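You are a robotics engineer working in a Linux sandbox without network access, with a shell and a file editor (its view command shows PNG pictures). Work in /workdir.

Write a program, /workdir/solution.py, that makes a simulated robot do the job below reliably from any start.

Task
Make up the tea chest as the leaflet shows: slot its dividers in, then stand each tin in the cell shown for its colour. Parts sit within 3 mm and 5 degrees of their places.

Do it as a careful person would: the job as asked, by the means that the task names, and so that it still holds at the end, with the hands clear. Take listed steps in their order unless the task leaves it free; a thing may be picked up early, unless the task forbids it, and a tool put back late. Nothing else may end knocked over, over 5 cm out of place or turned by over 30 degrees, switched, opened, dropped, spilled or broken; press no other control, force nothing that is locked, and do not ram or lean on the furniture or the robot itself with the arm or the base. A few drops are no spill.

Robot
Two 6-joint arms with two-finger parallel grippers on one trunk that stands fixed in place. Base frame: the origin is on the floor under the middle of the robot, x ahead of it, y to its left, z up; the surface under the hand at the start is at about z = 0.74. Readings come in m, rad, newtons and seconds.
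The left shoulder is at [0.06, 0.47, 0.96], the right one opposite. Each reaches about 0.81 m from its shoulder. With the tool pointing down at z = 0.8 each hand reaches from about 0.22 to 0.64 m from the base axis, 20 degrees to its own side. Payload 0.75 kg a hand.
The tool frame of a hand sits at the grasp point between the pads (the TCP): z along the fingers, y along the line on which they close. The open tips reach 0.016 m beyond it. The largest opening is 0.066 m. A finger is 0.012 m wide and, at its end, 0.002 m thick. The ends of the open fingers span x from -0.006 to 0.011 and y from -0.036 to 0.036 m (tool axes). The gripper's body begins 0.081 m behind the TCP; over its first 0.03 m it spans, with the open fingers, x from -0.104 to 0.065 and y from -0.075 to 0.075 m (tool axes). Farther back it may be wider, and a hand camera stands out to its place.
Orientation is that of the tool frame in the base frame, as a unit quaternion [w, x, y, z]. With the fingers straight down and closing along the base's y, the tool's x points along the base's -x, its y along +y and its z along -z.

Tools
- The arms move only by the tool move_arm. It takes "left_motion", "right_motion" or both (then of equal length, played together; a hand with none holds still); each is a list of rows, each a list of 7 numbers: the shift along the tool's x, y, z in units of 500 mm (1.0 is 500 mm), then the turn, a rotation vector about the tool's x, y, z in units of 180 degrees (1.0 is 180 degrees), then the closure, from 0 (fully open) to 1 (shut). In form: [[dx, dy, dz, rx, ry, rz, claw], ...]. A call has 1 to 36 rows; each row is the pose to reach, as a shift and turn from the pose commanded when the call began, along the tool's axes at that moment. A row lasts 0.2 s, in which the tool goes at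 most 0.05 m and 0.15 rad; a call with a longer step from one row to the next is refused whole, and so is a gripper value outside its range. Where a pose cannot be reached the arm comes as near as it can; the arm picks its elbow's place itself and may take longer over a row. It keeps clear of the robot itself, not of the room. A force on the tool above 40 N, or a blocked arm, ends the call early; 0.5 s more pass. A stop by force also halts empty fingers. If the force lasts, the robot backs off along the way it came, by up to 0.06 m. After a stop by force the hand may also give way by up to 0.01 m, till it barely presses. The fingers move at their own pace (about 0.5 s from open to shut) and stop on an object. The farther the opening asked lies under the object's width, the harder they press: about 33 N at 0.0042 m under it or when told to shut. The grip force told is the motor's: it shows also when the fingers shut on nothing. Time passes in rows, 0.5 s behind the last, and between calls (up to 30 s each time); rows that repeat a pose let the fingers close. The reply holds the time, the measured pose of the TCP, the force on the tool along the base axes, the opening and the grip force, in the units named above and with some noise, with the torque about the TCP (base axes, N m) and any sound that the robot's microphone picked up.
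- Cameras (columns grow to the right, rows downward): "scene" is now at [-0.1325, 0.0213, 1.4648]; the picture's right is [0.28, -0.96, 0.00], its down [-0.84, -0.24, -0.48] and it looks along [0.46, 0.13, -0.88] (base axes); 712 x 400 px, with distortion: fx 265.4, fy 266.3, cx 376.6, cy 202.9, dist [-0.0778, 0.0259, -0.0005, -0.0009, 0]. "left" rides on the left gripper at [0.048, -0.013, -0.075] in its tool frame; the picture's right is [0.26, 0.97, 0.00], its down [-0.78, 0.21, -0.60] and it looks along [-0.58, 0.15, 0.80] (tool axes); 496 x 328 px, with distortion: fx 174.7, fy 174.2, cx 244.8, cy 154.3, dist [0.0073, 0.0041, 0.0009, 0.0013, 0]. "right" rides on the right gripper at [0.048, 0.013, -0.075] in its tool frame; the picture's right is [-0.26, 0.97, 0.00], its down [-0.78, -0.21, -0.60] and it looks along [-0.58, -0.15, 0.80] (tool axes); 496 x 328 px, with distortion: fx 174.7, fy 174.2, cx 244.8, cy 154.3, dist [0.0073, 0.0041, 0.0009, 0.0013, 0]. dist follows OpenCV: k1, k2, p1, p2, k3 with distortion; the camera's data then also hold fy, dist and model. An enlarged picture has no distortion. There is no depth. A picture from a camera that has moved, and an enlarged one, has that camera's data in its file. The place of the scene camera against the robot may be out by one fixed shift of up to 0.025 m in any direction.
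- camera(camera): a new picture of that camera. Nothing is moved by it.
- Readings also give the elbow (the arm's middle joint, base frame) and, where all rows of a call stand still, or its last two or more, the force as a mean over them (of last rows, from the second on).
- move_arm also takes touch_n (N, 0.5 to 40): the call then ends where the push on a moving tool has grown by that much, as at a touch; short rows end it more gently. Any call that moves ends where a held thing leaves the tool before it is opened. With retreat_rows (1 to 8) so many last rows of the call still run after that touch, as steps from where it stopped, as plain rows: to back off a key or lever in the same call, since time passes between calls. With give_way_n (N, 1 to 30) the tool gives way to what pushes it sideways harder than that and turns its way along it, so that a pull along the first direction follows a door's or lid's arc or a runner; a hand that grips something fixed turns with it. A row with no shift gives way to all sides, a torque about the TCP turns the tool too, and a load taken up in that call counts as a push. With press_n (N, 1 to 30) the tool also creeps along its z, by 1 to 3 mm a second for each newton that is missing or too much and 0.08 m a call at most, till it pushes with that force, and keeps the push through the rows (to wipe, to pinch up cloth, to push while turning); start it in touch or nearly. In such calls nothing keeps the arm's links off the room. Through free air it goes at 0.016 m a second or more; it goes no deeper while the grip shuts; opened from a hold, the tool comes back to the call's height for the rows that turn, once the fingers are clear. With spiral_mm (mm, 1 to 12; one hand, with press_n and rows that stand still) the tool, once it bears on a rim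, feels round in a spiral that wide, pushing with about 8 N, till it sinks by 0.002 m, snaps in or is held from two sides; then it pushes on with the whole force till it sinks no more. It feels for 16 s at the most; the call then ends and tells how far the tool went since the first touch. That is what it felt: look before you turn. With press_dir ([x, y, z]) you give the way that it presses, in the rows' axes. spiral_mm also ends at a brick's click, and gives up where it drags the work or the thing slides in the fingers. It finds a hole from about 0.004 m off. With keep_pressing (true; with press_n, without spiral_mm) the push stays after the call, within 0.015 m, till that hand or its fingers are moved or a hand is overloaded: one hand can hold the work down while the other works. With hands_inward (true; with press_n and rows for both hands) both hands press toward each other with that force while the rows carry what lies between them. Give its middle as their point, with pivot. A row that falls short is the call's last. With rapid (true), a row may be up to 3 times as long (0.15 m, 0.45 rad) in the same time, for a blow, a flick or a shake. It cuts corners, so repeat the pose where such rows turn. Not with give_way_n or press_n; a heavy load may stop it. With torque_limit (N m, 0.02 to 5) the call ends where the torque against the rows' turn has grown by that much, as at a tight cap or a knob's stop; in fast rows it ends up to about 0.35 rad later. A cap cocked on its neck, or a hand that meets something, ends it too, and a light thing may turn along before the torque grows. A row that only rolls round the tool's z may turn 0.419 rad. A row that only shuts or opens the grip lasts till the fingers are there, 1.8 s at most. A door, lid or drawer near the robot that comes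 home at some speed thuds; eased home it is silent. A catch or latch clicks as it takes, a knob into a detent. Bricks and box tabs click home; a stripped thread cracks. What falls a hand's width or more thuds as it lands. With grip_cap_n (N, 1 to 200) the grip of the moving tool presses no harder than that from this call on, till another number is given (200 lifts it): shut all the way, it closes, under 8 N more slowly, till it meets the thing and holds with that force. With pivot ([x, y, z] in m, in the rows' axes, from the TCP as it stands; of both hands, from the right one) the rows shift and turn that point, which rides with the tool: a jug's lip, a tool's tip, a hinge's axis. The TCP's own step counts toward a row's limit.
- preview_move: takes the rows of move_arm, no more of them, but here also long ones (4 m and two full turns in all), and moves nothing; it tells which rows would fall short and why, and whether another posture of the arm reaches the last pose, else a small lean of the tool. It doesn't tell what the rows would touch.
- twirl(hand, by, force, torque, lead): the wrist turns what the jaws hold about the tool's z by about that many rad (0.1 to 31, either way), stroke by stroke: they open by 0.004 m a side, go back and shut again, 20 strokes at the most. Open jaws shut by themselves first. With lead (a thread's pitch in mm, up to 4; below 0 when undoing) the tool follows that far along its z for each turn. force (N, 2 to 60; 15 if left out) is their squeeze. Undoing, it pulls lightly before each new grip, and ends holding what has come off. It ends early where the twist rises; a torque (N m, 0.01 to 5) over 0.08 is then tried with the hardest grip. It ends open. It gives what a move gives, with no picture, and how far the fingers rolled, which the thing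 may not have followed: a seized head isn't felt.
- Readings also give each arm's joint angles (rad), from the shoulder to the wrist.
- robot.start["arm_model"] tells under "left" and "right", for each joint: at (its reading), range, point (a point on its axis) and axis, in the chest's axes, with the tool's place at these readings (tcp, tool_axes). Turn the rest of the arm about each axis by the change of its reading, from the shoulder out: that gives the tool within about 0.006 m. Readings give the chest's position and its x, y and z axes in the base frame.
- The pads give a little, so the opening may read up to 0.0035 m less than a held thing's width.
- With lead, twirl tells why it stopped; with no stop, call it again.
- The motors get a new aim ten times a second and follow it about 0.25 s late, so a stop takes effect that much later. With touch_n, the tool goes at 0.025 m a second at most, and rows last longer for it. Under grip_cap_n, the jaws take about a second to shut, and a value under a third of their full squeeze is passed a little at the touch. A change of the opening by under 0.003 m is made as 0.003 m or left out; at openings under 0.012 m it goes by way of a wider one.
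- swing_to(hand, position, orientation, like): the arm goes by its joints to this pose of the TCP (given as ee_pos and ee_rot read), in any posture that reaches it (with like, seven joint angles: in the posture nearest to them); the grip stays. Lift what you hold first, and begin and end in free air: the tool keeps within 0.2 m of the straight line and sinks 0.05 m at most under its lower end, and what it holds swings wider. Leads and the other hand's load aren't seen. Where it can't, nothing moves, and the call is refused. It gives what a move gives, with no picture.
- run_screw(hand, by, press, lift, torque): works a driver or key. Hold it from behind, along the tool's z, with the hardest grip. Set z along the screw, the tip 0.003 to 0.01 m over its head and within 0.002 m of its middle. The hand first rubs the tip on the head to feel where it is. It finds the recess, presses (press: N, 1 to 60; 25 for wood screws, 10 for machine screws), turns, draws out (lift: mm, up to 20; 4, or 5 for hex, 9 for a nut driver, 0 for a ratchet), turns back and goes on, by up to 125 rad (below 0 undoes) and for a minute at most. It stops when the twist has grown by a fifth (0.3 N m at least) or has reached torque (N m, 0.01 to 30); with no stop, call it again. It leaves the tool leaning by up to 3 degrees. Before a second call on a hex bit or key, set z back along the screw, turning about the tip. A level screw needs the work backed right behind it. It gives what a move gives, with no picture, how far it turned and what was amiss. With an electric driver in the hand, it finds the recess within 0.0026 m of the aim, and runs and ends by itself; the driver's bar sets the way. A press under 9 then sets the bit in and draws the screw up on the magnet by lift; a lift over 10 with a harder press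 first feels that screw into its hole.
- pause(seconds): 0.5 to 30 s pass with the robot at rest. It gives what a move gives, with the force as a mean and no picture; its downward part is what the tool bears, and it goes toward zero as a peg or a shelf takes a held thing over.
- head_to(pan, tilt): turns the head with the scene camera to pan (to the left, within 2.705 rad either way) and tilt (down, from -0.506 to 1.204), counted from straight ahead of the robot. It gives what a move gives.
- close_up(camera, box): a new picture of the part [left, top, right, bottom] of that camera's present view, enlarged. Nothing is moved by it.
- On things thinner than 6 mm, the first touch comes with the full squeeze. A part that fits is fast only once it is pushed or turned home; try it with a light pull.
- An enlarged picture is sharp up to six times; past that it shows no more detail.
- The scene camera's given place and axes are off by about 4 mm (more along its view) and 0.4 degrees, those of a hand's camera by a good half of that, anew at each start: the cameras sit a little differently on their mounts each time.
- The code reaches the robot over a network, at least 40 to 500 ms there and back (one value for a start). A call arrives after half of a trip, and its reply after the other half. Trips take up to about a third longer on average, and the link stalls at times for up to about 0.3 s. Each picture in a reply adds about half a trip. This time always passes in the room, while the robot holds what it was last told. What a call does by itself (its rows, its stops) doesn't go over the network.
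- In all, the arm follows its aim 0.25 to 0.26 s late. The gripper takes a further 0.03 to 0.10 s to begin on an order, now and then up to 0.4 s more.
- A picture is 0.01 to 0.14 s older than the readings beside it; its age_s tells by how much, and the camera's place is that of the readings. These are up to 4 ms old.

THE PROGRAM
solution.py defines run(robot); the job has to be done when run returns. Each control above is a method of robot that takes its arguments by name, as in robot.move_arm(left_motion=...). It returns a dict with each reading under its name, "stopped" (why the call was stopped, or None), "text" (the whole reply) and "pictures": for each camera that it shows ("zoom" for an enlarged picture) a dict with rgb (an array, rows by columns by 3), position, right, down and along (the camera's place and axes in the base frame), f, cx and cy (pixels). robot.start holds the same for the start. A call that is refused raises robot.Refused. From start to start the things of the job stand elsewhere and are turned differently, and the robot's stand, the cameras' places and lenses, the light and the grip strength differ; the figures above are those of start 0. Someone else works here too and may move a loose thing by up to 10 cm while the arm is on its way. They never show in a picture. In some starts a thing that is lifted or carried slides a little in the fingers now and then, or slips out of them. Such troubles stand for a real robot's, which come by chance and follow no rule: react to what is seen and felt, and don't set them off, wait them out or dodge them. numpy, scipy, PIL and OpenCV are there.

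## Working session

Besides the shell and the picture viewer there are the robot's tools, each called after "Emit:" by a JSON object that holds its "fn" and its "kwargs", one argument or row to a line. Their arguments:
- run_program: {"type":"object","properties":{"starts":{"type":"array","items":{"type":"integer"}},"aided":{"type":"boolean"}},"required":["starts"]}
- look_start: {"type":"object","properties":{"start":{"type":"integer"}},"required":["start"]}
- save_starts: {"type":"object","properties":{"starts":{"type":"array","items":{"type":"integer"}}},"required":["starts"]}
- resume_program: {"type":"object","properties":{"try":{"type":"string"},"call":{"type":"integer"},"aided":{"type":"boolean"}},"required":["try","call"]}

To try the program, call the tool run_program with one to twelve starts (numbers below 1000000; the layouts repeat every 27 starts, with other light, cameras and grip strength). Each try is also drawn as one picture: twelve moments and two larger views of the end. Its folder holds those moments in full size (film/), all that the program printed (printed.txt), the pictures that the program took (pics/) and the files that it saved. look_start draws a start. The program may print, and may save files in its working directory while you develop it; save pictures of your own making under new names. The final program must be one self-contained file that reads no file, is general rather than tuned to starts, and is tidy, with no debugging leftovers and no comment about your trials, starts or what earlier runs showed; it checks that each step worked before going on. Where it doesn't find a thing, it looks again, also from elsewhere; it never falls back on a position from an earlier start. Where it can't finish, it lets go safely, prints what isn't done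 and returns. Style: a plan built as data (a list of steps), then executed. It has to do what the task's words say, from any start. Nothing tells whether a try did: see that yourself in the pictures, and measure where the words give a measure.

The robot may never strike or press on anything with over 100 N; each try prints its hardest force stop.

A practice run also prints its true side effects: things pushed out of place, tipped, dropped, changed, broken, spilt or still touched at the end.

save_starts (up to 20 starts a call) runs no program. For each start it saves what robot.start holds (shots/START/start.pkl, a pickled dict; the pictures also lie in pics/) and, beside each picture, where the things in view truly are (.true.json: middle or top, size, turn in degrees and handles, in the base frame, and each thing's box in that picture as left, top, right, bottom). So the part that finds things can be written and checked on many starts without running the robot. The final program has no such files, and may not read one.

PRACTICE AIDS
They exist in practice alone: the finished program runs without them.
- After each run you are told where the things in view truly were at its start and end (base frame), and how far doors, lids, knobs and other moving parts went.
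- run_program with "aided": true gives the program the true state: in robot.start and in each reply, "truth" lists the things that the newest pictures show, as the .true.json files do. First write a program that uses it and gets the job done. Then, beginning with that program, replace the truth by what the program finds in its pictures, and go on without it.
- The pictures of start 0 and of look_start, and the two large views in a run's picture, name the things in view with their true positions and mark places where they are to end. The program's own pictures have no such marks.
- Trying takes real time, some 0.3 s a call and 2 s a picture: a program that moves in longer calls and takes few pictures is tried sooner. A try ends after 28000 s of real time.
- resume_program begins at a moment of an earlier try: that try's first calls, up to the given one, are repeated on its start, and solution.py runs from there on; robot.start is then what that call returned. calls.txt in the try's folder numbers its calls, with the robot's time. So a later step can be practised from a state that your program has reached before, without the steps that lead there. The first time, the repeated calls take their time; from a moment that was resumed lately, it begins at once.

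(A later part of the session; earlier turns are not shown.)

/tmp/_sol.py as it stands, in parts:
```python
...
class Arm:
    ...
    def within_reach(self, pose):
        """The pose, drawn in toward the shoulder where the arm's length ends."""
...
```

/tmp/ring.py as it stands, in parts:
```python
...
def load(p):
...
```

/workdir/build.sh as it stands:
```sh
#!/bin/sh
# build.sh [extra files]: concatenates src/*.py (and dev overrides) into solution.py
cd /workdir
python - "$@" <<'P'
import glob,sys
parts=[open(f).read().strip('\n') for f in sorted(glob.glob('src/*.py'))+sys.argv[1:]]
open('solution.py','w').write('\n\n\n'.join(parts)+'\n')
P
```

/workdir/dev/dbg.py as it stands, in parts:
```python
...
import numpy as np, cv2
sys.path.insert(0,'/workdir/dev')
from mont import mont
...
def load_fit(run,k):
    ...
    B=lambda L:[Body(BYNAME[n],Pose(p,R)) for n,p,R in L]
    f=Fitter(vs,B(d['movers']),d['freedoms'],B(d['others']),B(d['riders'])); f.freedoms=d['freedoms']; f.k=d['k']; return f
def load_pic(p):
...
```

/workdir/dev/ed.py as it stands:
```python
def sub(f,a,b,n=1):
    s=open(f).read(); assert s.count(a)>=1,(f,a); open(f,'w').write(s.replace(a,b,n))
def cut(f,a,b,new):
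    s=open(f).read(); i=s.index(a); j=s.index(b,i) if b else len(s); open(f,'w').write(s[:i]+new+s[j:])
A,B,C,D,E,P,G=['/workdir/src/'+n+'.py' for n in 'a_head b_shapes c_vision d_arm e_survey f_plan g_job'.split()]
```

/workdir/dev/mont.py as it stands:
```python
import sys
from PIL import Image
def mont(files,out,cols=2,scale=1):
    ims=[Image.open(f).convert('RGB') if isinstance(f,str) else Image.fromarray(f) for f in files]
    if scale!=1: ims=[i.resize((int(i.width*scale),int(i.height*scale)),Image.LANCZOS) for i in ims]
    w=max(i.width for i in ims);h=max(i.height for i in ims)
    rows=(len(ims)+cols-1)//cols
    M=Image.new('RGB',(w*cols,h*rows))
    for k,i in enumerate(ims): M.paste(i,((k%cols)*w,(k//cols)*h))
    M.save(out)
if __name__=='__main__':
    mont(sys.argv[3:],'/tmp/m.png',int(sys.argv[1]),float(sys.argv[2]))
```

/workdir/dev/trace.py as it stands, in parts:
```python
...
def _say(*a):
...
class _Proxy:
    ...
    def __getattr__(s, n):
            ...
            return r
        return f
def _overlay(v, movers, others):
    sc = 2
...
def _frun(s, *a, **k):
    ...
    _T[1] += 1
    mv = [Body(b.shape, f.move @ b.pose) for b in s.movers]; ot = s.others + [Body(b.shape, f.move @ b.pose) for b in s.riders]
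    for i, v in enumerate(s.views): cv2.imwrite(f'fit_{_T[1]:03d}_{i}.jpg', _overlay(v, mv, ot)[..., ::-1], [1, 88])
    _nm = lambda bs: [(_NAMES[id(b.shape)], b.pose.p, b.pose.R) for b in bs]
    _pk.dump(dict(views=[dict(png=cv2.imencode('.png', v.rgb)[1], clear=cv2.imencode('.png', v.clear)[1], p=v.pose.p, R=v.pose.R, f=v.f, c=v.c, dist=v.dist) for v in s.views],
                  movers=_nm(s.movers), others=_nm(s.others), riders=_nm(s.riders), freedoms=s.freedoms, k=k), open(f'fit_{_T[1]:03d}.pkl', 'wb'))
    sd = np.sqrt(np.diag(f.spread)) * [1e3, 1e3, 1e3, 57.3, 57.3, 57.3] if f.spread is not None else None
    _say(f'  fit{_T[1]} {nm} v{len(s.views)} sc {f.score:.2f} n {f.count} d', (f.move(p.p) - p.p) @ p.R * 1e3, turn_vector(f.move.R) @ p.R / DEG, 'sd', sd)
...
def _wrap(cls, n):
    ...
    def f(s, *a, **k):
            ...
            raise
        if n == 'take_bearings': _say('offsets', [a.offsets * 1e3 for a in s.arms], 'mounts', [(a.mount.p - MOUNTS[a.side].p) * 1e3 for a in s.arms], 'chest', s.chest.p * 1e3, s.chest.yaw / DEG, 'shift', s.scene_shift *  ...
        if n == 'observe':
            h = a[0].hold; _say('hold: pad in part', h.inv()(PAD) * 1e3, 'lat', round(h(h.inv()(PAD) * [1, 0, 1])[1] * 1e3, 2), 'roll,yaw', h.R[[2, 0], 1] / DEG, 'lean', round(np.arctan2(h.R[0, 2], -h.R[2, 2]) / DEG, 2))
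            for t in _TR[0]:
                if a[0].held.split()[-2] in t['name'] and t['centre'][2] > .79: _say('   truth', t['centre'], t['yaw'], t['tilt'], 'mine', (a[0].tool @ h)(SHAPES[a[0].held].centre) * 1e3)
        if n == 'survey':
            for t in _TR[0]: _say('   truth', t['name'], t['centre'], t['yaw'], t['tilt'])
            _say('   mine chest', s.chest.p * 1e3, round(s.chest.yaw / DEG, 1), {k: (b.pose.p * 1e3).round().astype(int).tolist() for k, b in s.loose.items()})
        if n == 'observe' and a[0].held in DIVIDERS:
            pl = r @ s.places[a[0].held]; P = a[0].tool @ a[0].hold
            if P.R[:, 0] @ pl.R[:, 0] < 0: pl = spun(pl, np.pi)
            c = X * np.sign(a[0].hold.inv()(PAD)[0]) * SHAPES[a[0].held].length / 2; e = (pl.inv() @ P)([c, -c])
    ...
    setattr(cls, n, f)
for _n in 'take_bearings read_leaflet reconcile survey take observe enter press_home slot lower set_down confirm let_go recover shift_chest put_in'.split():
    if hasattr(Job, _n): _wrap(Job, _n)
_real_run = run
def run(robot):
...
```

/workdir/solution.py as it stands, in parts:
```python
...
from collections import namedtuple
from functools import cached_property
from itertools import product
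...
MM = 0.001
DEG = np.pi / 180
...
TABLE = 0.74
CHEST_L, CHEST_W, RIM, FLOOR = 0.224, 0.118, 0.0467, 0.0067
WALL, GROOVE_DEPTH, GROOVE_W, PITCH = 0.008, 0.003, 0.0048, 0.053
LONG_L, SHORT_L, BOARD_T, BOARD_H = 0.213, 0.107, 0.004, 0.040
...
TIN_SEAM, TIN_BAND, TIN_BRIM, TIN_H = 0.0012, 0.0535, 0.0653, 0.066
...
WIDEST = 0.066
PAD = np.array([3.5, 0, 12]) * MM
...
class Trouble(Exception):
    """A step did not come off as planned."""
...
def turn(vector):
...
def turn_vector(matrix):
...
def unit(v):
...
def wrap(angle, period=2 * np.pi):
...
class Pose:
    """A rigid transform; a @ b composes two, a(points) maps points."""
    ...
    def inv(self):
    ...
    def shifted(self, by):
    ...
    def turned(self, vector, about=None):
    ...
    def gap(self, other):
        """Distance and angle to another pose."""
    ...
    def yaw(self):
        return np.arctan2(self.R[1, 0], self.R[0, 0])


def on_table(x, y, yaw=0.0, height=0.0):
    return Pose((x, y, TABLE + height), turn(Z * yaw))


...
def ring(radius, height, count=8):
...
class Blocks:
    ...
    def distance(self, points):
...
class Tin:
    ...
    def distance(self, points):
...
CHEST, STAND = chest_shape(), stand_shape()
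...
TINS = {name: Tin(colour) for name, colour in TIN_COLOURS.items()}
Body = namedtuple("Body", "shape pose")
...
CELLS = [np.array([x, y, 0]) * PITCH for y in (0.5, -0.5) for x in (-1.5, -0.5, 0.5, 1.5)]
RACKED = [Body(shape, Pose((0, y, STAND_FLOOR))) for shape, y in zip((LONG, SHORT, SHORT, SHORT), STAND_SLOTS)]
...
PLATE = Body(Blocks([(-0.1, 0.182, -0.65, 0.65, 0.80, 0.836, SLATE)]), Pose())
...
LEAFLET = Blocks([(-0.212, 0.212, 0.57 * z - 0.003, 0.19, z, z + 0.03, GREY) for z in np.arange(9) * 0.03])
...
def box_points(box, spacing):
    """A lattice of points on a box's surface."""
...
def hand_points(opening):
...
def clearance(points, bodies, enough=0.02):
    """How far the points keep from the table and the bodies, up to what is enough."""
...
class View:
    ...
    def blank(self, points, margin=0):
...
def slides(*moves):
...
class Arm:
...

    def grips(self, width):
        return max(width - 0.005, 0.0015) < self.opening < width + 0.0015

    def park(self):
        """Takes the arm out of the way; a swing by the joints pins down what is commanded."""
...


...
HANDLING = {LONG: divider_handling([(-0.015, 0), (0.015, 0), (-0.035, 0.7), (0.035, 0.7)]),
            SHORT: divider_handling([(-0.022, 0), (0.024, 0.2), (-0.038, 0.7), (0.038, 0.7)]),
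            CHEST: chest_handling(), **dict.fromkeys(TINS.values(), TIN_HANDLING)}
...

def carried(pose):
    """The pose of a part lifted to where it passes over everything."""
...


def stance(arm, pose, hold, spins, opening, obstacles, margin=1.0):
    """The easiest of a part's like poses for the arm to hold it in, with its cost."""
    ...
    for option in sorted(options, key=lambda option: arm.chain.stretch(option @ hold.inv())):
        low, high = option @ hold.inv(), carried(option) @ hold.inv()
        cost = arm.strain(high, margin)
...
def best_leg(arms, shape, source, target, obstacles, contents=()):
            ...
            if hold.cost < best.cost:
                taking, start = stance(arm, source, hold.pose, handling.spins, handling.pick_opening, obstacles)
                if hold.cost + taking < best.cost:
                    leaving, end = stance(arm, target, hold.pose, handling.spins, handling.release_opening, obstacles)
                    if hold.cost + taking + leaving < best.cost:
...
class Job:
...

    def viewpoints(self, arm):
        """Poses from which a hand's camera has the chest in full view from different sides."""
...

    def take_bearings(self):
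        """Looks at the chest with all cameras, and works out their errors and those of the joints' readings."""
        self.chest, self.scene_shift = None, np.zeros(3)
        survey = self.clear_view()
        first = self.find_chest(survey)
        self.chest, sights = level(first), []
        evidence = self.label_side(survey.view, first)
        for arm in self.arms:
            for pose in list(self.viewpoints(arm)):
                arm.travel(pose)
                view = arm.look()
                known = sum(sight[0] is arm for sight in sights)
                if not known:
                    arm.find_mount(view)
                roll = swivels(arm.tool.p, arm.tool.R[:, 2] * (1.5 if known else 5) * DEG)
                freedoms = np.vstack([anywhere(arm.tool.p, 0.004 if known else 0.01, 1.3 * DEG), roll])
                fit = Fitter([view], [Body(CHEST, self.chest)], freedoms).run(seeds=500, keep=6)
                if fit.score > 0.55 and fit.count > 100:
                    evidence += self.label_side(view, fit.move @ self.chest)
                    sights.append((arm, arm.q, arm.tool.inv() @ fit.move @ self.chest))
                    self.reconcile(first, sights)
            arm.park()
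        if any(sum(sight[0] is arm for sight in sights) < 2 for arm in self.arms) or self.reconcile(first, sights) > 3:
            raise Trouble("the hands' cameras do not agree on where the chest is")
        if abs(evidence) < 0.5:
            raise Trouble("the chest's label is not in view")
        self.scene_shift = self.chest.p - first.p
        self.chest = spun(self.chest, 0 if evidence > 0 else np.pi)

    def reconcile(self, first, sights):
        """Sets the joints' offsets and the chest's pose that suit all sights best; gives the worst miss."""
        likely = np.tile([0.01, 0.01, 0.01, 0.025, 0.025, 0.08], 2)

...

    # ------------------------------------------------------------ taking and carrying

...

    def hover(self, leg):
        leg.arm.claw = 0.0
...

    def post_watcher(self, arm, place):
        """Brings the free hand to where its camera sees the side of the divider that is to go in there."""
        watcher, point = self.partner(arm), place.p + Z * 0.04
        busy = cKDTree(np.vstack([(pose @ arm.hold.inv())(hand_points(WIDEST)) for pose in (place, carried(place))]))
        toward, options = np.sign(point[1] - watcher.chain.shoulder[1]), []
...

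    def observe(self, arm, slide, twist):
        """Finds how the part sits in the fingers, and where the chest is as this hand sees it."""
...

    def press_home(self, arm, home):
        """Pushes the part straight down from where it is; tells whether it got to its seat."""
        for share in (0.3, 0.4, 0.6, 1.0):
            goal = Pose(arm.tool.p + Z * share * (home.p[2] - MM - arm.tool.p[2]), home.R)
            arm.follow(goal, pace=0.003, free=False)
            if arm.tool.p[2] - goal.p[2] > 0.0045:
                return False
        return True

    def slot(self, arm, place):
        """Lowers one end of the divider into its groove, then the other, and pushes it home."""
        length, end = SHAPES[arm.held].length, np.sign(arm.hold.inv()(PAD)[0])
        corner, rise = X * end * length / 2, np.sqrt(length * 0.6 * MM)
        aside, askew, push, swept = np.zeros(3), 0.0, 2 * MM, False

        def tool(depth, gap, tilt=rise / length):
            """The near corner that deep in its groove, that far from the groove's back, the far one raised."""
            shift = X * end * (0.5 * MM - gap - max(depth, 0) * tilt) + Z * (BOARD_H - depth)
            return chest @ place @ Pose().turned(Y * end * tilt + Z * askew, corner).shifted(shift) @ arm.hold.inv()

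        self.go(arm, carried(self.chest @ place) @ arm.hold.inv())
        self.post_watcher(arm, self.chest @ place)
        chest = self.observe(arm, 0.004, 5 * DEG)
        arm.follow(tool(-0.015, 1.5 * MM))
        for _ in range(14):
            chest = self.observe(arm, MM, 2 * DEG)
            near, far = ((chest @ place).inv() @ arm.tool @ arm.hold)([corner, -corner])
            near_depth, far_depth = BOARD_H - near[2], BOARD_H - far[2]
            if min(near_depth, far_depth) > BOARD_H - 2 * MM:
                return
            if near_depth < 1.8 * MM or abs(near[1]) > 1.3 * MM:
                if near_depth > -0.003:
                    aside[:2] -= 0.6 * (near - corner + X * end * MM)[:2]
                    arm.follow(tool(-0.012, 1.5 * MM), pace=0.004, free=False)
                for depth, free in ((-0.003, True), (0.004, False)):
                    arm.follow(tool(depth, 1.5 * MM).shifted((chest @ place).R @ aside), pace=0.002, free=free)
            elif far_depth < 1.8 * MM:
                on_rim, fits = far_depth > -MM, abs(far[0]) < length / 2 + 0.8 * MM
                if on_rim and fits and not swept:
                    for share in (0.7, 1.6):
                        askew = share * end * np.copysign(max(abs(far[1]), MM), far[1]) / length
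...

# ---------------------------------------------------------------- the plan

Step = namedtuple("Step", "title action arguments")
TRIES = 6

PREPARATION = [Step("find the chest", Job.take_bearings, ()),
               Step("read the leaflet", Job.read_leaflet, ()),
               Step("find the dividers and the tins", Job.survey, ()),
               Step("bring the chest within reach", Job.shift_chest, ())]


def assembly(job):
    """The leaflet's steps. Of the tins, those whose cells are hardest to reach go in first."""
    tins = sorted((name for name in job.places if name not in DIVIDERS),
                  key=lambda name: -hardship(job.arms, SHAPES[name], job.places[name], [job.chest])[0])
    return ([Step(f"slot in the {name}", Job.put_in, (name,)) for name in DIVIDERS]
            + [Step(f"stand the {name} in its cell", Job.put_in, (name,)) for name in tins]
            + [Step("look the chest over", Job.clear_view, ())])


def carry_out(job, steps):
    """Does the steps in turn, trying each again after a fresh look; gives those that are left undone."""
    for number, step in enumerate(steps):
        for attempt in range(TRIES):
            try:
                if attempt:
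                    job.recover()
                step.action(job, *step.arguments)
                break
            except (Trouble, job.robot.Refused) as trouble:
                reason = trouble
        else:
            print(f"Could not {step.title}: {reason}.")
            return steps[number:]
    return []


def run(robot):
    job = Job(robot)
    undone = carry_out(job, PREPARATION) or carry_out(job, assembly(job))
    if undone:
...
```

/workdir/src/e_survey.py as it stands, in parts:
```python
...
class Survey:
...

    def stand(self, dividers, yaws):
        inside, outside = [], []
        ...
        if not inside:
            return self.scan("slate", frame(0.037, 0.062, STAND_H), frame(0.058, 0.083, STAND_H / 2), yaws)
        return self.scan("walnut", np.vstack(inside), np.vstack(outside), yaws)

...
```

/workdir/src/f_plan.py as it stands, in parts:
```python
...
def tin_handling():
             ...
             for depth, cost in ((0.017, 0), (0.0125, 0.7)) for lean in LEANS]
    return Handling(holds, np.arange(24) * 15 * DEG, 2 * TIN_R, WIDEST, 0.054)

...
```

```bash
cd /workdir && python - <<'EOF'
import sys; sys.path.insert(0,'/workdir/dev')
from ed import *
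old=open(G).read()
def part(a,b): return old[old.index(a):old.index(b)]
viewpoints=part('    def viewpoints(self','    def take_bearings')
reconcile=part('    def reconcile(self','    # ------------------------------------------------------------ taking and carrying')
watch=part('    def post_watcher(self','    def observe(self')
open('/workdir/src/g_lookout.py','w').write('''# ---------------------------------------------------------------- keeping track of the table

WORK_AREA = box_points(np.array([0.17, 0.72, -0.55, 0.55, TABLE, TABLE + TIN_H]), 1)
LEAFLET_AREA = box_points(np.array([0.58, 0.85, -0.42, 0.52, TABLE, TABLE + 0.28]), 1)
DIVIDERS = ("long divider", "first short divider", "second short divider", "third short divider")
DIVIDER_PLACES = [Pose(Z * FLOOR)] + [Pose((x, 0, FLOOR), turn(Z * np.pi / 2)) for x in (-PITCH, 0, PITCH)]
SLOTS = {name: body.pose for name, body in zip(DIVIDERS, RACKED)}
SHAPES = {"chest": CHEST, **{name: body.shape for name, body in zip(DIVIDERS, RACKED)},
          **{colour + " tin": shape for colour, shape in TINS.items()}}
AHEAD = (0.0, 0.9)

# A pose as one picture shows it, with the doubt that is left of it.
Sight = namedtuple("Sight", "pose doubt")


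def level(pose, height=0.0):
    return on_table(pose.p[0], pose.p[1], pose.yaw, height)


def squared(hold):
    """A part's pose in the tool frame, brought into the plane between the pads."""
    hold = hold.turned(np.cross(hold.R[:, 1], Y) * np.sign(hold.R[1, 1]), PAD)
    return hold.shifted(-Y * hold.p[1])


def sits_at(shape, pose, place):
    """Whether a part is within its tolerance of a place, whichever way round it is."""
    local = place.inv() @ pose
    askew = 0 if isinstance(shape, Tin) else wrap(local.yaw, np.pi)
    return np.linalg.norm(local(shape.centre) - shape.centre) < 3.5 * MM and max(abs(askew), local.tilt) < 4 * DEG


def match(name, views, movers, freedoms, others=(), riders=(), least=0.42):
    """The fit of these bodies to the pictures; trouble if they don't show there."""
    fit = Fitter(views, movers, freedoms, others, riders).run()
    if fit.score < least or fit.count < 20:
        raise Trouble(f"the {name} is not where it was expected")
    return fit


class Lookout:
    """What stands where, as the cameras have shown it."""

    def __init__(self, robot):
        self.robot = robot
        self.arms = [Arm(robot, "left"), Arm(robot, "right")]
        self.mend, self.head, self.wide = Pose(), None, None
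        self.chest = None
        self.loose, self.fitted, self.places = {}, {}, dict(zip(DIVIDERS, DIVIDER_PLACES))

    def inside(self, chest, kind=object):
        return [Body(shape, chest @ pose) for shape, pose in self.fitted.values() if isinstance(shape, kind)]

    def others(self, *but):
        return [body for name, body in self.loose.items() if name not in but] + [PLATE]

    def everything(self, *but):
        return self.others(*but) + [Body(CHEST, self.chest)] + self.inside(self.chest)

    def partner(self, arm):
        return self.arms[1 - self.arms.index(arm)]

    def missing(self):
        """The parts that are neither in their places nor in a hand."""
        return [name for name in self.places if name not in [*self.fitted, *(arm.held for arm in self.arms)]]

    def racked(self):
        """The dividers that are taken to be in their stand."""
        stand = self.loose["stand"].pose
        return [name for name in DIVIDERS
                if name in self.loose and self.loose[name].pose.gap(stand @ SLOTS[name])[0] < 0.012]

    # ------------------------------------------------------------ the scene camera

    def turn_head(self, pan, tilt):
        if self.head != (pan, tilt):
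            self.robot.head_to(pan=pan, tilt=tilt)
            self.head, self.wide = (pan, tilt), View(self.robot.camera(camera="scene")["pictures"]["scene"])

    def overhead(self, points):
        """An enlarged picture of these points from the scene camera, without the robot's own parts."""
        box = self.wide.box(self.mend.inv()(points))
        view = View(self.robot.close_up(camera="scene", box=box)["pictures"]["zoom"], self.mend)
        view.blank(box_points(np.array([0, 0.18, -0.6, 0.6, 0.83, 0.835]), 1))
        for arm in self.arms:
            if not arm.resting:
                view.blank_arm(arm)
        return view

    def clear_view(self):
        for arm in self.arms:
            arm.park()
        self.turn_head(*AHEAD)
        return Survey(self.overhead(WORK_AREA))

    def sight_chest(self, view, chest, freedoms, others=(), least=0.45):
        movers = [Body(CHEST, chest)] + self.inside(chest, Blocks)
        fit = match("chest", [view], movers, freedoms, [*others, *self.others()], self.inside(chest, Tin), least)
        return Sight(fit.move @ chest, fit.narrow(freedoms))

    def find_chest(self, survey):
        """The chest as the scene camera sees it, turned the way that it was last known to be."""
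        found, eye = survey.chest().pose, survey.view.pose.p
        if self.chest is not None and abs(wrap(found.yaw - self.chest.yaw)) > np.pi / 2:
            found = spun(found, np.pi)
        for pose in (found,) if self.chest is None else (found, self.chest):
            ray = unit(pose.p - eye) * (0.02 if self.chest is None else MM)
            rough = np.vstack([anywhere(pose.p, 0.002, 0.2 * DEG), along_table(pose.p, 0.005, 2 * DEG), slides(ray)])
            fine = np.vstack([anywhere(pose.p, 0.002, 0.3 * DEG), slides(ray / 3)])
            with suppress(Trouble):
                pose = self.sight_chest(survey.view, pose, rough).pose
                return self.sight_chest(self.overhead(pose(CHEST.corners * 1.2)), pose, fine, least=0.55).pose
        raise Trouble("the chest is not in view")

    def find_leaflet(self):
        survey = Survey(self.overhead(LEAFLET_AREA))
        found = survey.leaflet()
        if found.score > 0.3:
            self.loose["leaflet"] = Body(LEAFLET, found.pose)
        return survey

    def find_stand(self, survey):
        """Finds the stand with the dividers that have yet to go in, near where it last stood."""
        racked = {name: Body(SHAPES[name], SLOTS[name]) for name in self.missing() if name in DIVIDERS}
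        yaws, allowed = np.arange(0, 360, 4) * DEG, True
        if "stand" in self.loose:
            last = self.loose["stand"].pose
            yaws, allowed = last.yaw + np.arange(-40, 41, 4) * DEG, np.linalg.norm(GRID - last.p, axis=2) < 0.14
        found = survey.stand(racked.values(), yaws, allowed)
        if found.score > 0.3:
            self.loose["stand"] = Body(STAND, found.pose)
        if "stand" not in self.loose:
            raise Trouble("the dividers are not in view")
        self.loose.update(zip(racked, moved(racked.values(), self.loose["stand"].pose)))

    def find_tins(self, survey):
        leaflet = self.loose["leaflet"].pose
        allowed = LEAFLET.distance(leaflet.inv()(GRID.reshape(-1, 3))).reshape(GRID.shape[:2]) > 0.018
        for name in self.missing():
            if name not in DIVIDERS:
                score, pose = survey.tin(name.split()[0], allowed)
                cell = min(self.chest(CELLS), key=lambda cell: np.linalg.norm(cell - pose.p))
                if np.linalg.norm(cell - pose.p) < PITCH / 2:
                    pose = Pose(cell + Z * FLOOR)
                if score > 0.15:
                    self.loose[name] = Body(SHAPES[name], pose)

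    def survey(self):
        """Finds the chest and, roughly, everything that is not in it yet."""
        survey = self.clear_view()
        self.chest = level(self.find_chest(survey))
        self.find_leaflet()
        self.find_tins(survey)
        survey.view.blank(self.chest(CHEST.corners))
        self.find_stand(survey)

    def read_leaflet(self):
        self.clear_view()
        survey = self.find_leaflet()
        if "leaflet" not in self.loose:
            raise Trouble("the leaflet is not in view")
        layout, miss = survey.layout(self.loose["leaflet"].pose)
        if miss > 0.55:
            raise Trouble("the leaflet cannot be read")
        self.places.update({colour + " tin": Pose(cell + Z * FLOOR) for colour, cell in zip(layout, CELLS)})

    # ------------------------------------------------------------ parts that are not held

    def sight_stand(self, view, blur):
        group = ["stand"] + self.racked()
        freedoms = np.vstack([blur, along_table(self.loose["stand"].pose.p, 0.005, 2 * DEG)])
        move = match("stand", [view], [self.loose[name] for name in group], freedoms, self.everything(*group)).move
        self.loose.update(zip(group, moved([self.loose[name] for name in group], move)))

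    def sight_loose(self, view, name, blur, least):
        """Mends a loose part's pose by a picture; blur is the doubt about the camera's pose."""
        shape, pose = self.loose[name]
        along, across, _ = pose.R.T
        play = slides(X * 0.005, Y * 0.005)
        if name in DIVIDERS:
            play = np.vstack([slides(along * 2 * MM, across * 0.4 * MM), swivels(pose.p, along * 1.5 * DEG, Z * 0.4 * DEG)])
        fit = match(name, [view], [Body(shape, pose)], np.vstack([blur, play]), self.everything(name), least=least)
        self.loose[name] = Body(shape, fit.move @ pose)
        return self.loose[name].pose

    def pinpoint(self, name):
        """Makes sure by an enlarged picture that a part stands where it is taken to."""
        shape, pose = self.loose[name]
        blur = anywhere(pose.p, MM, 0.2 * DEG)
        view = self.overhead(pose(shape.centre) + JOINT_HULL * (3 if name in DIVIDERS else 1))
        if name in self.racked():
            self.sight_stand(view, blur)
        return self.sight_loose(view, name, blur, 0.45)

    def locate(self, name):
        """Makes sure where a part is, after a survey; one that sits in its place counts as fitted."""
        shape, place = SHAPES[name], self.chest @ self.places[name]
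        guesses = [self.loose[name].pose] if name in self.loose else []
        for guess in guesses + [place] * (name in DIVIDERS):
            self.loose[name] = Body(shape, guess)
            with suppress(Trouble):
                if sits_at(shape, self.pinpoint(name), place):
                    self.fitted[name] = Body(self.loose.pop(name).shape, self.places[name])
                return
        raise Trouble(f"the {name} is not in view")

    def check_seat(self, view, name, chest):
        """Trouble unless the picture shows the part in its place."""
        shape, place = SHAPES[name], chest @ self.places[name]
        around = [Body(CHEST, chest)] + moved([body for other, body in self.fitted.items() if other != name], chest)
        move = match(name, [view], [Body(shape, place)], anywhere(place.p, MM, 1 * DEG), around, least=0.3).move
        if not sits_at(shape, move @ place, place):
            raise Trouble(f"the {name} is not seated")

    def inspect(self, names):
        """Looks these parts over with the hands clear; one that is amiss no longer counts as fitted."""
        survey = self.clear_view()
        chest = self.find_chest(survey)
        view = self.overhead(chest(CHEST.corners * 1.2))
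        for name in [name for name in names if name in self.fitted]:
            try:
                self.check_seat(view, name, chest)
                lid = (chest @ self.places[name])(ring(0.011, TIN_H))
                if name not in DIVIDERS and max(TINS, key=lambda colour: survey.share(colour, lid)) != name.split()[0]:
                    raise Trouble(f"the {name}'s cell holds another colour")
            except Trouble:
                del self.fitted[name]

    # ------------------------------------------------------------ the part in the fingers

    def sight_held(self, arm, own, outer, shared, around, loose):
        """Sets how the part sits in the fingers; gives the twist that mends what the outer views were aligned by.

        Outer are views from elsewhere, each with the doubt about its pose; shared is a doubt that they all have.
        A loose part may have slid or swung in the fingers since it was last seen.
        """
        shape, pad, (x, y, z) = SHAPES[arm.held], arm.tool(PAD), arm.tool.R.T
        slide, swing = (3 * MM, 4 * DEG) if loose else (MM, 2 * DEG)
        play = np.vstack([slides(x * slide, y * 0.5 * MM, z * slide),
                          swivels(pad, x * 0.4 * DEG, y * swing, z * 0.25 * DEG)])
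        views = [view for view, _ in outer] + [own]
        blocks = [shared, play] + [doubt for _, doubt in outer] + [slides(*np.eye(3) * 0.3 * MM)]

        def rows(*weights):
            return np.vstack([weight * block for weight, block in zip(weights, blocks)])

        sways = [rows(-(view is not own), 0, *pick) for view, pick in zip(views, np.eye(len(views)))]
        order = -1 if isinstance(shape, Tin) else 1
        poses, fits = [], []
        for angle, drop in product((0, -10 * DEG, 10 * DEG), (0, 0.014, 0.007)):
            poses.append((arm.tool @ squared(arm.hold)).turned(y * angle, pad).shifted(-Z * drop))
            fits.append(Fitter(views[::order], [Body(shape, poses[-1])], rows(0, 1, *[0] * len(views)), around,
                               sways=sways[::order]).run())
            if fits[-1].score > (0.52 if loose else 0.36):
                break
        best = likeliest(fits)
        if fits[best].score < 0.33 or fits[best].count < 20:
            raise Trouble(f"the {arm.held} does not show in the fingers")
        arm.hold = arm.tool.inv() @ fits[best].move @ poses[best]
        return fits[best].amounts[:len(shared)] @ shared

    def check_hold(self, arm):
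        """Finds how the part sits in the fingers, away from the chest."""
        own = arm.look()
        arm.check_grip()
        scene = self.overhead(arm.tool.p + JOINT_HULL * 3)
        doubt = anywhere(arm.tool.p, 1.5 * MM, 0.3 * DEG)
        self.sight_held(arm, own, [(scene, doubt)], 0 * doubt, self.everything(), True)

    def observe(self, arm, loose=False):
        """Finds how the part sits in the fingers, and where the chest is as this hand sees it."""
        own, watcher = arm.look(), self.partner(arm)
        arm.check_grip()
        held = Body(SHAPES[arm.held], arm.tool @ arm.hold)
        region = np.vstack([self.chest(CHEST.corners), held.pose(held.shape.corners)])
        nudge, sights = along_table(self.chest.p, 0.003, 1 * DEG), []
        with suppress(Trouble):
            scene, blur = self.overhead(region), anywhere(self.chest.p, 0.5 * MM, 0.1 * DEG)
            sights.append((scene, self.sight_chest(scene, self.chest, np.vstack([blur, nudge]), [held], 0.55)))
            self.chest, nudge = level(sights[0][1].pose), nudge / 6
        if not watcher.resting:
            with suppress(Trouble):
                side, blur = watcher.look(region), anywhere(self.chest.p, 0.003, 0.4 * DEG)
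                side.blank_arm(arm)
                sights.insert(0, (side, self.sight_chest(side, self.chest, blur, [held])))
        blur = anywhere(arm.tool.p, 1.2 * MM, 0.25 * DEG)
        chest, doubt = self.sight_chest(own, self.chest, np.vstack([blur, nudge]), [held])
        for view, sight in sights:
            view.pose = chest @ sight.pose.inv() @ view.pose
        shared = np.vstack([doubt, slides(X * 0.5 * MM, Y * 0.5 * MM, unit(chest.p - own.pose.p) * 1.2 * MM)])
        around = [Body(CHEST, chest)] + self.inside(chest) + self.others()
        outer = [(view, sight.doubt) for view, sight in sights]
        return twisted(chest, self.sight_held(arm, own, outer, shared, around, loose))

    # ------------------------------------------------------------ getting the hands' bearings

'''+viewpoints+'''    def take_bearings(self):
        """Looks at the chest with all cameras, and works out their errors and those of the joints' readings."""
        self.chest, self.mend = None, Pose()
        survey = self.clear_view()
        first = self.find_chest(survey)
        self.chest, sights = level(first), []
        evidence = self.label_side(survey.view, first)
        for arm in self.arms:
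            for pose in list(self.viewpoints(arm)):
                arm.travel(pose)
                view = arm.look()
                known = sum(sight[0] is arm for sight in sights)
                if not known:
                    arm.find_mount(view)
                roll = swivels(arm.tool.p, arm.tool.R[:, 2] * (1.5 if known else 5) * DEG)
                freedoms = np.vstack([anywhere(arm.tool.p, 0.004 if known else 0.01, 1.3 * DEG), roll])
                fit = Fitter([view], [Body(CHEST, self.chest)], freedoms).run(seeds=500, keep=6)
                if fit.score > 0.55 and fit.count > 100:
                    evidence += self.label_side(view, fit.move @ self.chest)
                    sights.append((arm, arm.q, arm.tool.inv() @ fit.move @ self.chest))
                    self.reconcile(first, sights)
            arm.park()
        if any(sum(sight[0] is arm for sight in sights) < 2 for arm in self.arms) or self.reconcile(first, sights) > 3:
            raise Trouble("the hands' cameras do not agree on where the chest is")
        if abs(evidence) < 0.5:
            raise Trouble("the chest's label is not in view")
        self.mend = self.chest @ first.inv()
        self.chest = spun(self.chest, 0 if evidence > 0 else np.pi)
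        if self.find_chest(self.clear_view()).gap(self.chest)[0] > 0.004:
            raise Trouble("the chest was moved while the cameras looked at it")

'''+reconcile.rstrip()+'\n')

open('/workdir/src/h_job.py','w').write('''# ---------------------------------------------------------------- the work of the hands

class Job(Lookout):
    """The things that can be done on the table."""

    # ------------------------------------------------------------ taking and carrying

    def go(self, arm, goal):
        """Brings one arm to a pose over the table, the other one being out of the way."""
        self.partner(arm).park()
        points, leaflet = hand_points(WIDEST), self.loose["leaflet"]
        if any(clearance(pose(points), [leaflet]) < 0.004 for pose in arm.route(goal)[:-1]):
            for end in (arm.tool, goal):
                arm.travel(arm.within_reach(end.shifted(leaflet.pose.R[:, 1] * -0.07)))
        arm.travel(goal)

    def bring(self, arm, pose):
        """Carries the held part to above a pose."""
        self.go(arm, arm.within_reach(carried(SHAPES[arm.held], pose) @ arm.hold.inv()))

    def hover(self, leg, opening):
        """Brings the open hand to above where it is to grip; gives the doubt about its pose."""
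        arm, goal = leg.arm, leg.source @ leg.hold.inv()
        arm.claw = 0.0
        self.go(arm, arm.within_reach(goal.shifted(Z * max(0.055, TABLE + 0.1 - goal(PAD)[2]))))
        return anywhere(arm.tool.p, 1.2 * MM, 0.3 * DEG)

    def close_on(self, arm, name, part, hold):
        """Brings the fingers down round a part and shuts them."""
        goal = part @ hold.inv()
        arm.follow(goal.shifted(Z * 0.02), goal.shifted(Z * 0.006), pace=0.005)
        arm.follow(goal, pace=0.003)
        miss = arm.tool.p - goal.p
        if miss[2] > 0.006 or np.hypot(*miss[:2]) > 0.006:
            raise Trouble(f"the fingers did not get round the {name}")
        arm.grip(0.0)
        arm.held, arm.hold = name, squared(arm.tool.inv() @ part) if name != "chest" else hold
        arm.check_grip()

    def take(self, name, leg):
        """Picks a part up and makes sure of the hold before it is carried off."""
        arm, shape = leg.arm, SHAPES[name]
        self.loose[name] = Body(shape, leg.source)
        blur = self.hover(leg)
        view = arm.look()
        if name in self.racked():
            self.sight_stand(view, blur)
        goal = self.sight_loose(view, name, blur, 0.33) @ leg.hold.inv()
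        top = leg.source(shape.corners)[:, 2].max()
        arm.grip(HANDLING[shape].pick_opening)
        arm.follow(goal.shifted(Z * 0.04), goal.shifted(Z * (top + 0.012 - goal(PAD)[2])), pace=0.008)
        part = self.sight_loose(arm.look(), name, blur / 2, 0.33)
        self.close_on(arm, name, part, leg.hold)
        del self.loose[name]
        taken = arm.hold
        arm.rise(0.02, pace=0.004, free=False)
        self.check_hold(arm)
        slid = np.linalg.norm(arm.hold.inv()(PAD) - taken.inv()(PAD))
        if slid > 0.006 or taken.gap(arm.hold)[1] > 7 * DEG:
            self.release_at(arm, (arm.tool @ arm.hold).shifted(Z * (part.p - (arm.tool @ arm.hold).p)))
            raise Trouble(f"the {name} slid in the fingers")
        arm.rise(carried(shape, arm.tool @ arm.hold).p[2] - (arm.tool @ arm.hold).p[2])

    def let_go(self, arm):
        arm.grip(HANDLING[SHAPES[arm.held]].release_opening)
        arm.held = None
        arm.rise(0.025, pace=0.005, free=False)
        arm.rise(0.03)

    def release_at(self, arm, pose):
        """Lowers the held part till it stands at a pose, and leaves it there."""
        arm.follow(pose.shifted(-Z * MM) @ arm.hold.inv(), pace=0.002, free=False)
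        self.loose[arm.held] = Body(SHAPES[arm.held], pose)
        self.let_go(arm)

    def set_down(self, arm, spot):
        self.bring(arm, spot)
        self.check_hold(arm)
        arm.follow(spot.shifted(Z * 0.014) @ arm.hold.inv())
        self.release_at(arm, spot)

    def put_aside(self, arm):
        """Stands the held part on a clear spot of the table."""
        shape, obstacles = SHAPES[arm.held], self.everything()
        waist = np.linspace(shape.corners[0], shape.corners[-1], 12) * [1, 0, 0] + Z * 0.025
        for spot in free_spots([arm], arm.tool.p, obstacles, count=12):
            spins = [spin for spin in ALL_ROUND if clearance(spun(spot, spin)(waist), obstacles) > 0.012]
            pose = stance(arm, shape, spot, arm.hold, spins, HANDLING[shape].release_opening, obstacles, 0.5)[1]
            if pose:
                return self.set_down(arm, pose)
        raise Trouble(f"there is no room to put the {arm.held} down")

    def shift_chest(self):
        """Draws the chest along the table to where the places still empty can be reached; tells whether it did."""
        tasks = []
        for name in self.missing():
            hands = [arm for arm in self.arms if name not in DIVIDERS or
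                     hardship([arm], SHAPES[name], Pose(), [self.loose[name].pose])[0] < 4]
            tasks.append((hands or self.arms, SHAPES[name], self.places[name]))
        if all(hardship(*task, [self.chest])[0] < (7 if isinstance(task[1], Tin) else 4) for task in tasks):
            return False
        leg = chest_shift(self.arms, self.chest, tasks, self.inside(self.chest), self.others())
        if leg:
            arm, blur = leg.arm, self.hover(leg)
            chest = self.sight_chest(arm.look(), self.chest, np.vstack([blur, along_table(self.chest.p, MM, 0.3 * DEG)]))
            arm.grip(HANDLING[CHEST].pick_opening)
            try:
                self.close_on(arm, "chest", chest.pose, leg.hold)
                arm.follow(leg.target @ self.chest.inv() @ arm.tool, pace=0.004, free=False)
                self.chest = leg.target
            finally:
                arm.held = "chest"
                self.let_go(arm)
            self.survey()
        return bool(leg)

    def fetch(self, name):
        """Picks a part up, by way of a stop on the table where no arm reaches both it and its place."""
        for attempt in range(4):
            self.survey()
            self.locate(name)
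            if name in self.fitted:
                return None
            shape, source = self.loose[name]
            leg = first_leg(self.arms, shape, source, self.chest @ self.places[name], self.everything(name))
            if attempt == 0 and leg.cost > 14 and self.shift_chest():
                continue
            if not leg.arm:
                break
            self.take(name, leg)
            if leg.target.p[2] > TABLE + FLOOR / 2:
                return leg.arm
            self.set_down(leg.arm, leg.target)
        raise Trouble(f"no arm has a clear way to bring the {name} to its place")

    # ------------------------------------------------------------ putting in

'''+watch.replace('carried(place)','carried(SHAPES[arm.held], place)').replace('the side of the divider that','the side of the part that')+'''    def press_home(self, arm, home):
        """Pushes the part straight down from where it is; tells whether it got to its seat."""
        for share in (0.3, 0.4, 0.6, 1.0):
            goal = Pose(arm.tool.p + Z * share * (home.p[2] - MM - arm.tool.p[2]), home.R)
            arm.follow(goal, pace=0.003, free=False)
            if arm.tool.p[2] - goal.p[2] > 0.0045:
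                return False
        return True

    def slot(self, arm, place):
        """Lowers one end of the divider into its groove, then the other, and pushes it home."""
        length, end = SHAPES[arm.held].length, np.sign(arm.hold.inv()(PAD)[0])
        corner, rise = X * end * length / 2, np.sqrt(length * 0.6 * MM)
        aside, askew, push, swept = np.zeros(3), 0.0, 2.7 * MM, False

        def tool(depth, gap, tilt=rise / length):
            """The near corner that deep in its groove, that far from the groove's back, the far one raised."""
            shift = X * end * (0.5 * MM - gap - max(depth, 0) * tilt) + Z * (BOARD_H - depth)
            return chest @ place @ Pose().turned(Y * end * tilt + Z * askew, corner).shifted(shift) @ arm.hold.inv()

        self.post_watcher(arm, self.chest @ place)
        chest = self.observe(arm, loose=True)
        arm.follow(tool(-0.015, 1.5 * MM))
        for _ in range(14):
            chest = self.observe(arm)
            near, far = ((chest @ place).inv() @ arm.tool @ arm.hold)([corner, -corner])
            near_depth, far_depth = BOARD_H - near[2], BOARD_H - far[2]
            if min(near_depth, far_depth) > BOARD_H - 2 * MM:
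                return
            if near_depth < 1.8 * MM or abs(near[1]) > 1.3 * MM:
                if near_depth > -0.003:
                    aside[:2] -= 0.6 * (near - corner + X * end * MM)[:2]
                    arm.follow(tool(-0.012, 1.5 * MM), pace=0.004, free=False)
                for depth, free in ((-0.003, True), (0.004, False)):
                    arm.follow(tool(depth, 1.5 * MM).shifted((chest @ place).R @ aside), pace=0.002, free=free)
            elif far_depth < 1.8 * MM:
                on_rim, steep = far_depth > -MM, near_depth - far_depth > 1.6 * rise
                if on_rim and abs(far[0]) < length / 2 + 0.8 * MM and not swept and not steep:
                    for share in (0.7, 1.6):
                        askew = share * end * np.copysign(max(abs(far[1]), MM), far[1]) / length
                        arm.follow(tool(rise + 0.004, -push), pace=0.001, free=False)
                    askew, swept = askew / 4, True
                    continue
                if on_rim:
                    push, swept = min(push + 0.7 * MM, 5 * MM), False
                    arm.follow(tool(0.0055, 0), pace=0.003, free=False)
                arm.follow(tool(0.005, -push), tool(rise + 0.004, -push), pace=0.001, free=False)
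            else:
                askew = 0.0
                arm.follow(tool((near_depth + far_depth) / 2, 0.5 * MM, 0), pace=0.002, free=False)
                self.press_home(arm, tool(BOARD_H, 0.5 * MM, 0))
        raise Trouble(f"the {arm.held} does not go in")

    def lower(self, arm, place):
        """Lowers the tin into its cell; where it meets an edge, lifts it, looks and tries a little aside."""
        def tool(height):
            return (chest @ place).shifted(Z * height + aside) @ arm.hold.inv()

        for aside in np.array([(0, 0, 0), (0, 0, 0), (1, 1, 0), (-1, -1, 0), (1, -1, 0), (-1, 1, 0), (0, 0, 0)]) * MM:
            chest = self.observe(arm, loose=True)
            if ((chest @ place).inv() @ arm.tool @ arm.hold).p[2] < 3 * MM:
                return
            arm.follow(tool(BOARD_H + 0.03), tool(BOARD_H + 0.011), pace=0.007)
            arm.follow(tool(BOARD_H + 0.004), pace=0.003)
            arm.follow(tool(BOARD_H - 0.007), pace=0.002, free=False)
            if arm.tool.p[2] - tool(BOARD_H - 0.007).p[2] > 0.0035 or not self.press_home(arm, tool(0)):
                arm.rise(tool(BOARD_H + 0.015).p[2] - arm.tool.p[2], pace=0.005, free=False)
                if self.partner(arm).resting:
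                    self.post_watcher(arm, chest @ place)
        raise Trouble(f"the {arm.held} does not go in")

    def confirm(self, arm, name):
        """Checks with the hand's camera that the part sits in its place."""
        arm.grip(WIDEST)
        view, part = arm.look(), Body(SHAPES[name], self.chest @ self.places[name])
        freedoms = np.vstack([anywhere(arm.tool.p, 1.2 * MM, 0.25 * DEG), along_table(self.chest.p, 1.5 * MM, 0.5 * DEG)])
        self.check_seat(view, name, self.sight_chest(view, self.chest, freedoms, [part]).pose)
        self.fitted[name] = Body(part.shape, self.places[name])

    def put_in(self, name):
        shape, handling = SHAPES[name], HANDLING[SHAPES[name]]
        arm = next((arm for arm in self.arms if arm.held == name), None) or self.fetch(name)
        if name in self.fitted:
            return
        target = stance(arm, shape, self.chest @ self.places[name], arm.hold, handling.spins,
                        handling.release_opening, self.everything(), margin=0.2)[1]
        if target is None:
            self.put_aside(arm)
            raise Trouble(f"the {name} cannot go in as it was held")
        self.bring(arm, target)
        (self.slot if name in DIVIDERS else self.lower)(arm, self.chest.inv() @ target)
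        self.let_go(arm)
        self.confirm(arm, name)

    # ------------------------------------------------------------ when something has gone wrong

    def lift_hands(self):
        for arm in self.arms:
            if not arm.resting:
                with suppress(Trouble):
                    arm.check_grip()
                if not arm.held and arm.claw > 1 - 0.012 / WIDEST:
                    arm.grip(min(arm.opening + 0.012, WIDEST))
                arm.rise(max(0.002, TABLE + CARRY + TIN_H - arm.tool.p[2]), pace=0.006, free=False)

    def recover(self):
        """Gets the hands clear and, if one still holds a part, looks at the table afresh."""
        self.lift_hands()
        if any(arm.held for arm in self.arms):
            self.survey()

    def stand_down(self):
        """Leaves both hands empty and out of the way."""
        self.recover()
        for arm in self.arms:
            if arm.held:
                self.put_aside(arm)
            arm.park()
''')
open('/workdir/src/i_steps.py','w').write('''# ---------------------------------------------------------------- the plan

# Where a step is needed, the steps after it have to wait for it.
Step = namedtuple("Step", "title action arguments needed")
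TRIES, ROUNDS = 5, 3

PREPARATION = [Step("find the chest", Job.take_bearings, (), True),
               Step("read the leaflet", Job.read_leaflet, (), True),
               Step("find the dividers and the tins", Job.survey, (), True),
               Step("bring the chest within reach", Job.shift_chest, (), False)]
STAND_DOWN = Step("take the hands away", Job.stand_down, (), False)


def slotting(job):
    """The leaflet's steps for the dividers that are not in yet, the long one first."""
    return [Step(f"slot in the {name}", Job.put_in, (name,), True) for name in DIVIDERS if name not in job.fitted]


def filling(job):
    """The leaflet's steps for the tins that are not in yet, those with the cells hardest to reach first."""
    tins = sorted((name for name in job.places if name not in [*DIVIDERS, *job.fitted]),
                  key=lambda name: -hardship(job.arms, SHAPES[name], job.places[name], [job.chest])[0])
    return [Step(f"stand the {name} in its cell", Job.put_in, (name,), False) for name in tins]


STAGES = [(slotting, Step("look the dividers over", Job.inspect, (DIVIDERS,), False)),
          (filling, Step("look the tins over", Job.inspect, ([colour + " tin" for colour in TINS],), False))]


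def attempt(job, step):
    """Does a step, trying it again after trouble; tells whether it worked."""
    for number in range(TRIES):
        try:
            if number:
                job.recover()
            step.action(job, *step.arguments)
            return True
        except (Trouble, job.robot.Refused) as trouble:
            reason = trouble
    print(f"Could not {step.title}: {reason}.")
    if step is not STAND_DOWN:
        attempt(job, STAND_DOWN)
    return False


def carry_out(job, steps):
    """Does the steps in turn; tells whether all that are needed worked."""
    return all(attempt(job, step) or not step.needed for step in steps)


def run(robot):
    job = Job(robot)
    if not carry_out(job, PREPARATION):
        print("Not done: no divider and no tin has been put in.")
        return
    for steps, check in STAGES:
        for _ in range(ROUNDS):
            if steps(job):
                carry_out(job, steps(job) + [check])
        if steps(job):
            print("Not done: " + "; ".join(step.title for step in slotting(job) + filling(job)) + ".")
            break
    attempt(job, STAND_DOWN)
''')
import os; os.remove(G)
H='/workdir/src/h_job.py'
sub(H,'def hover(self, leg, opening):','def hover(self, leg):')
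sub(A,'from functools import','from contextlib import suppress\nfrom functools import')
sub(A,'''        return np.arctan2(self.R[1, 0], self.R[0, 0])
''','''        return np.arctan2(self.R[1, 0], self.R[0, 0])

    @property
    def tilt(self):
        return np.arccos(np.clip(self.R[2, 2], -1, 1))
''')
cut(D,'    def grips(self','    def park(','''    def check_grip(self):
        """Trouble, and an empty hand, unless the fingers stand as far apart as the held part is thick."""
        if self.held:
            width = HANDLING[SHAPES[self.held]].width
            if not max(width - 0.005, 0.0015) < self.opening < width + 0.0015:
                name, self.held = self.held, None
                raise Trouble(f"the {name} is not in the fingers")

''')
cut(P,'def carried(pose)','def stance(','''def carried(shape, pose):
    """The pose of a part lifted to where it passes over everything."""
    return pose.shifted(Z * max(TABLE + CARRY - pose(shape.corners)[:, 2].min(), 0))


''')
sub(P,'def stance(arm, pose, hold,','def stance(arm, shape, pose, hold,')
sub(P,'carried(option) @','carried(shape, option) @')
sub(P,'stance(arm, source,','stance(arm, shape, source,')
sub(P,'stance(arm, target,','stance(arm, shape, target,')
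sub(P,'Handling(holds, np.arange(24) * 15 * DEG,','Handling(holds, ALL_ROUND,')
sub(P,'CARRY = ','ALL_ROUND = np.arange(24) * 15 * DEG\nCARRY = ')
sub(P,'(-0.038, 0.7), (0.038, 0.7)','(-0.031, 0.7), (0.036, 0.7)')
sub(E,'def stand(self, dividers, yaws):','def stand(self, dividers, yaws, allowed):')
sub(E,'STAND_H / 2), yaws)','STAND_H / 2), yaws, allowed)')
sub(E,'np.vstack(outside), yaws)','np.vstack(outside), yaws, allowed)')
EOF
sed -i "s/A,B,C,D,E,P,G=.*/A,B,C,D,E,P,G,H,I=['\/workdir\/src\/'+n+'.py' for n in 'a_head b_shapes c_vision d_arm e_survey f_plan g_lookout h_job i_steps'.split()]/" dev/ed.py
python - <<'EOF'
import sys; sys.path.insert(0,'/workdir/dev')
from ed import *
T='/workdir/dev/trace.py'
cut(T,"    for i, v in enumerate(s.views): cv2.imwrite","    _nm = lambda","""    for i, (v, fr) in enumerate(s.views):
        m = s.move(f.amounts @ fr); cv2.imwrite(f'fit_{_T[1]:03d}_{i}.jpg', _overlay(v, moved(s.movers, m), s.others + moved(s.riders, m))[..., ::-1], [1, 85])
""")
sub(T,"    mv = [Body(b.shape, f.move @ b.pose) for b in s.movers]; ot = s.others + [Body(b.shape, f.move @ b.pose) for b in s.riders]\n","")
sub(T,"dist=v.dist) for v in s.views]","dist=v.dist, fr=fr) for v, fr in s.views]")
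cut(T,"    sd = np.sqrt","    return f\nFitter","""    _say(f'  fit{_T[1]} {nm} v{len(s.views)} sc {f.score:.2f} n {f.count} d', (f.move(p.p) - p.p) @ p.R * 1e3, turn_vector(f.move.R) @ p.R / DEG)
""")
sub(T,"'shift', s.scene_shift * 1e3)","'mend', (s.mend(s.chest.p) - s.chest.p) * 1e3, turn_vector(s.mend.R) / DEG)")
sub(T,"if n == 'observe':\n","if n in ('observe', 'check_hold'):\n")
sub(T,"""                if a[0].held.split()[-2] in t['name'] and t['centre'][2] > .79: _say('   truth', t['centre'], t['yaw'], t['tilt'], 'mine', (a[0].tool @ h)(SHAPES[a[0].held].centre) * 1e3)""",
"""                me = (a[0].tool @ h)(SHAPES[a[0].held].centre)
                if a[0].held.split()[-2] in t['name'] and np.linalg.norm(me - t['centre']) < .025:
                    c = [u for u in _TR[0] if 'chest' in u['name']]
                    rel = (r.inv()(me) - on_table(*c[0]['centre'][:2], c[0]['yaw'] * DEG).inv()(t['centre'])) * 1e3 if c and n == 'observe' else None
                    _say('   TRUE', t['centre'], t['yaw'], t['tilt'], 'mine', me * 1e3, 'rel', rel)""")
cut(T,"        if n == 'survey':","        if n == 'observe' and a[0].held in DIVIDERS","""        if n == 'survey':
            tr = {t['name'].replace(' tea', ''): t for t in _TR[0]}; tr.update({w: t for t in _TR[0] for w in ('stand', 'chest', 'leaflet') if w in t['name']})
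            _say('   errs', {k.split()[0]: (int(round(1e3 * np.hypot(*(p.p[:2] - tr[k]['centre'][:2])))), *([int(tr[k]['tilt'])] if tr[k]['tilt'] > 4 and k != 'leaflet' else [])) for k, p in [('chest', s.chest)] + [(k, b.pose) for k, b in s.loose.items()] if k in tr})
            _say('   mine chest', s.chest.p * 1e3, round(s.chest.yaw / DEG, 1), {k: (b.pose.p * 1e3).round().astype(int).tolist() for k, b in s.loose.items()})
        if n == 'inspect': _say('fitted', len(s.fitted))
""")
cut(T,"for _n in 'take_bearings","    if hasattr(Job","for _n in 'take_bearings read_leaflet reconcile survey locate search take close_on check_hold observe press_home slot lower set_down put_aside release_at confirm let_go recover shift_chest put_in inspect stand_down post_watcher'.split():\n")
sub(T,"_real_run = run","""_scan0 = Survey.scan
def _scan(s, name, *a, **k):
    f = _scan0(s, name, *a, **k); _say('    scan', name, round(float(f.score), 2), (f.pose.p[:2] * 1e3).round(), round(f.pose.yaw / DEG)); return f
Survey.scan = _scan
_real_run = run""")
Dg='/workdir/dev/dbg.py'
sub(Dg,"f.freedoms=d['freedoms']; f.k","f.freedoms=d['freedoms']; f.views=[(w,v.get('fr',d['freedoms'])) for w,v in zip(vs,d['views'])]; f.k")
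EOF
./build.sh dev/trace.py && python -m pyflakes solution.py 2>/dev/null | head; python -c "import solution"; wc -l solution.py; grep -n "c\[0\]\|'name'" dev/trace.py | head -3; python - <<'EOF'
import json;print([ (t['name'],t['tilt']) for t in json.load(open('/workdir/shots/0/pics/000_scene.true.json'))][:20] if isinstance(json.load(open('/workdir/shots/0/pics/000_scene.true.json')),list) else list(json.load(open('/workdir/shots/0/pics/000_scene.true.json')))[:5])
EOF
```

```text
1887 solution.py
61:                if a[0].held.split()[-2] in t['name'] and np.linalg.norm(me - t['centre']) < .025:
62:                    c = [u for u in _TR[0] if 'chest' in u['name']]
63:                    rel = (r.inv()(me) - on_table(*c[0]['centre'][:2], c[0]['yaw'] * DEG).inv()(t['centre'])) * 1e3 if c and n == 'observe' else None
['time_s', 'things']
```

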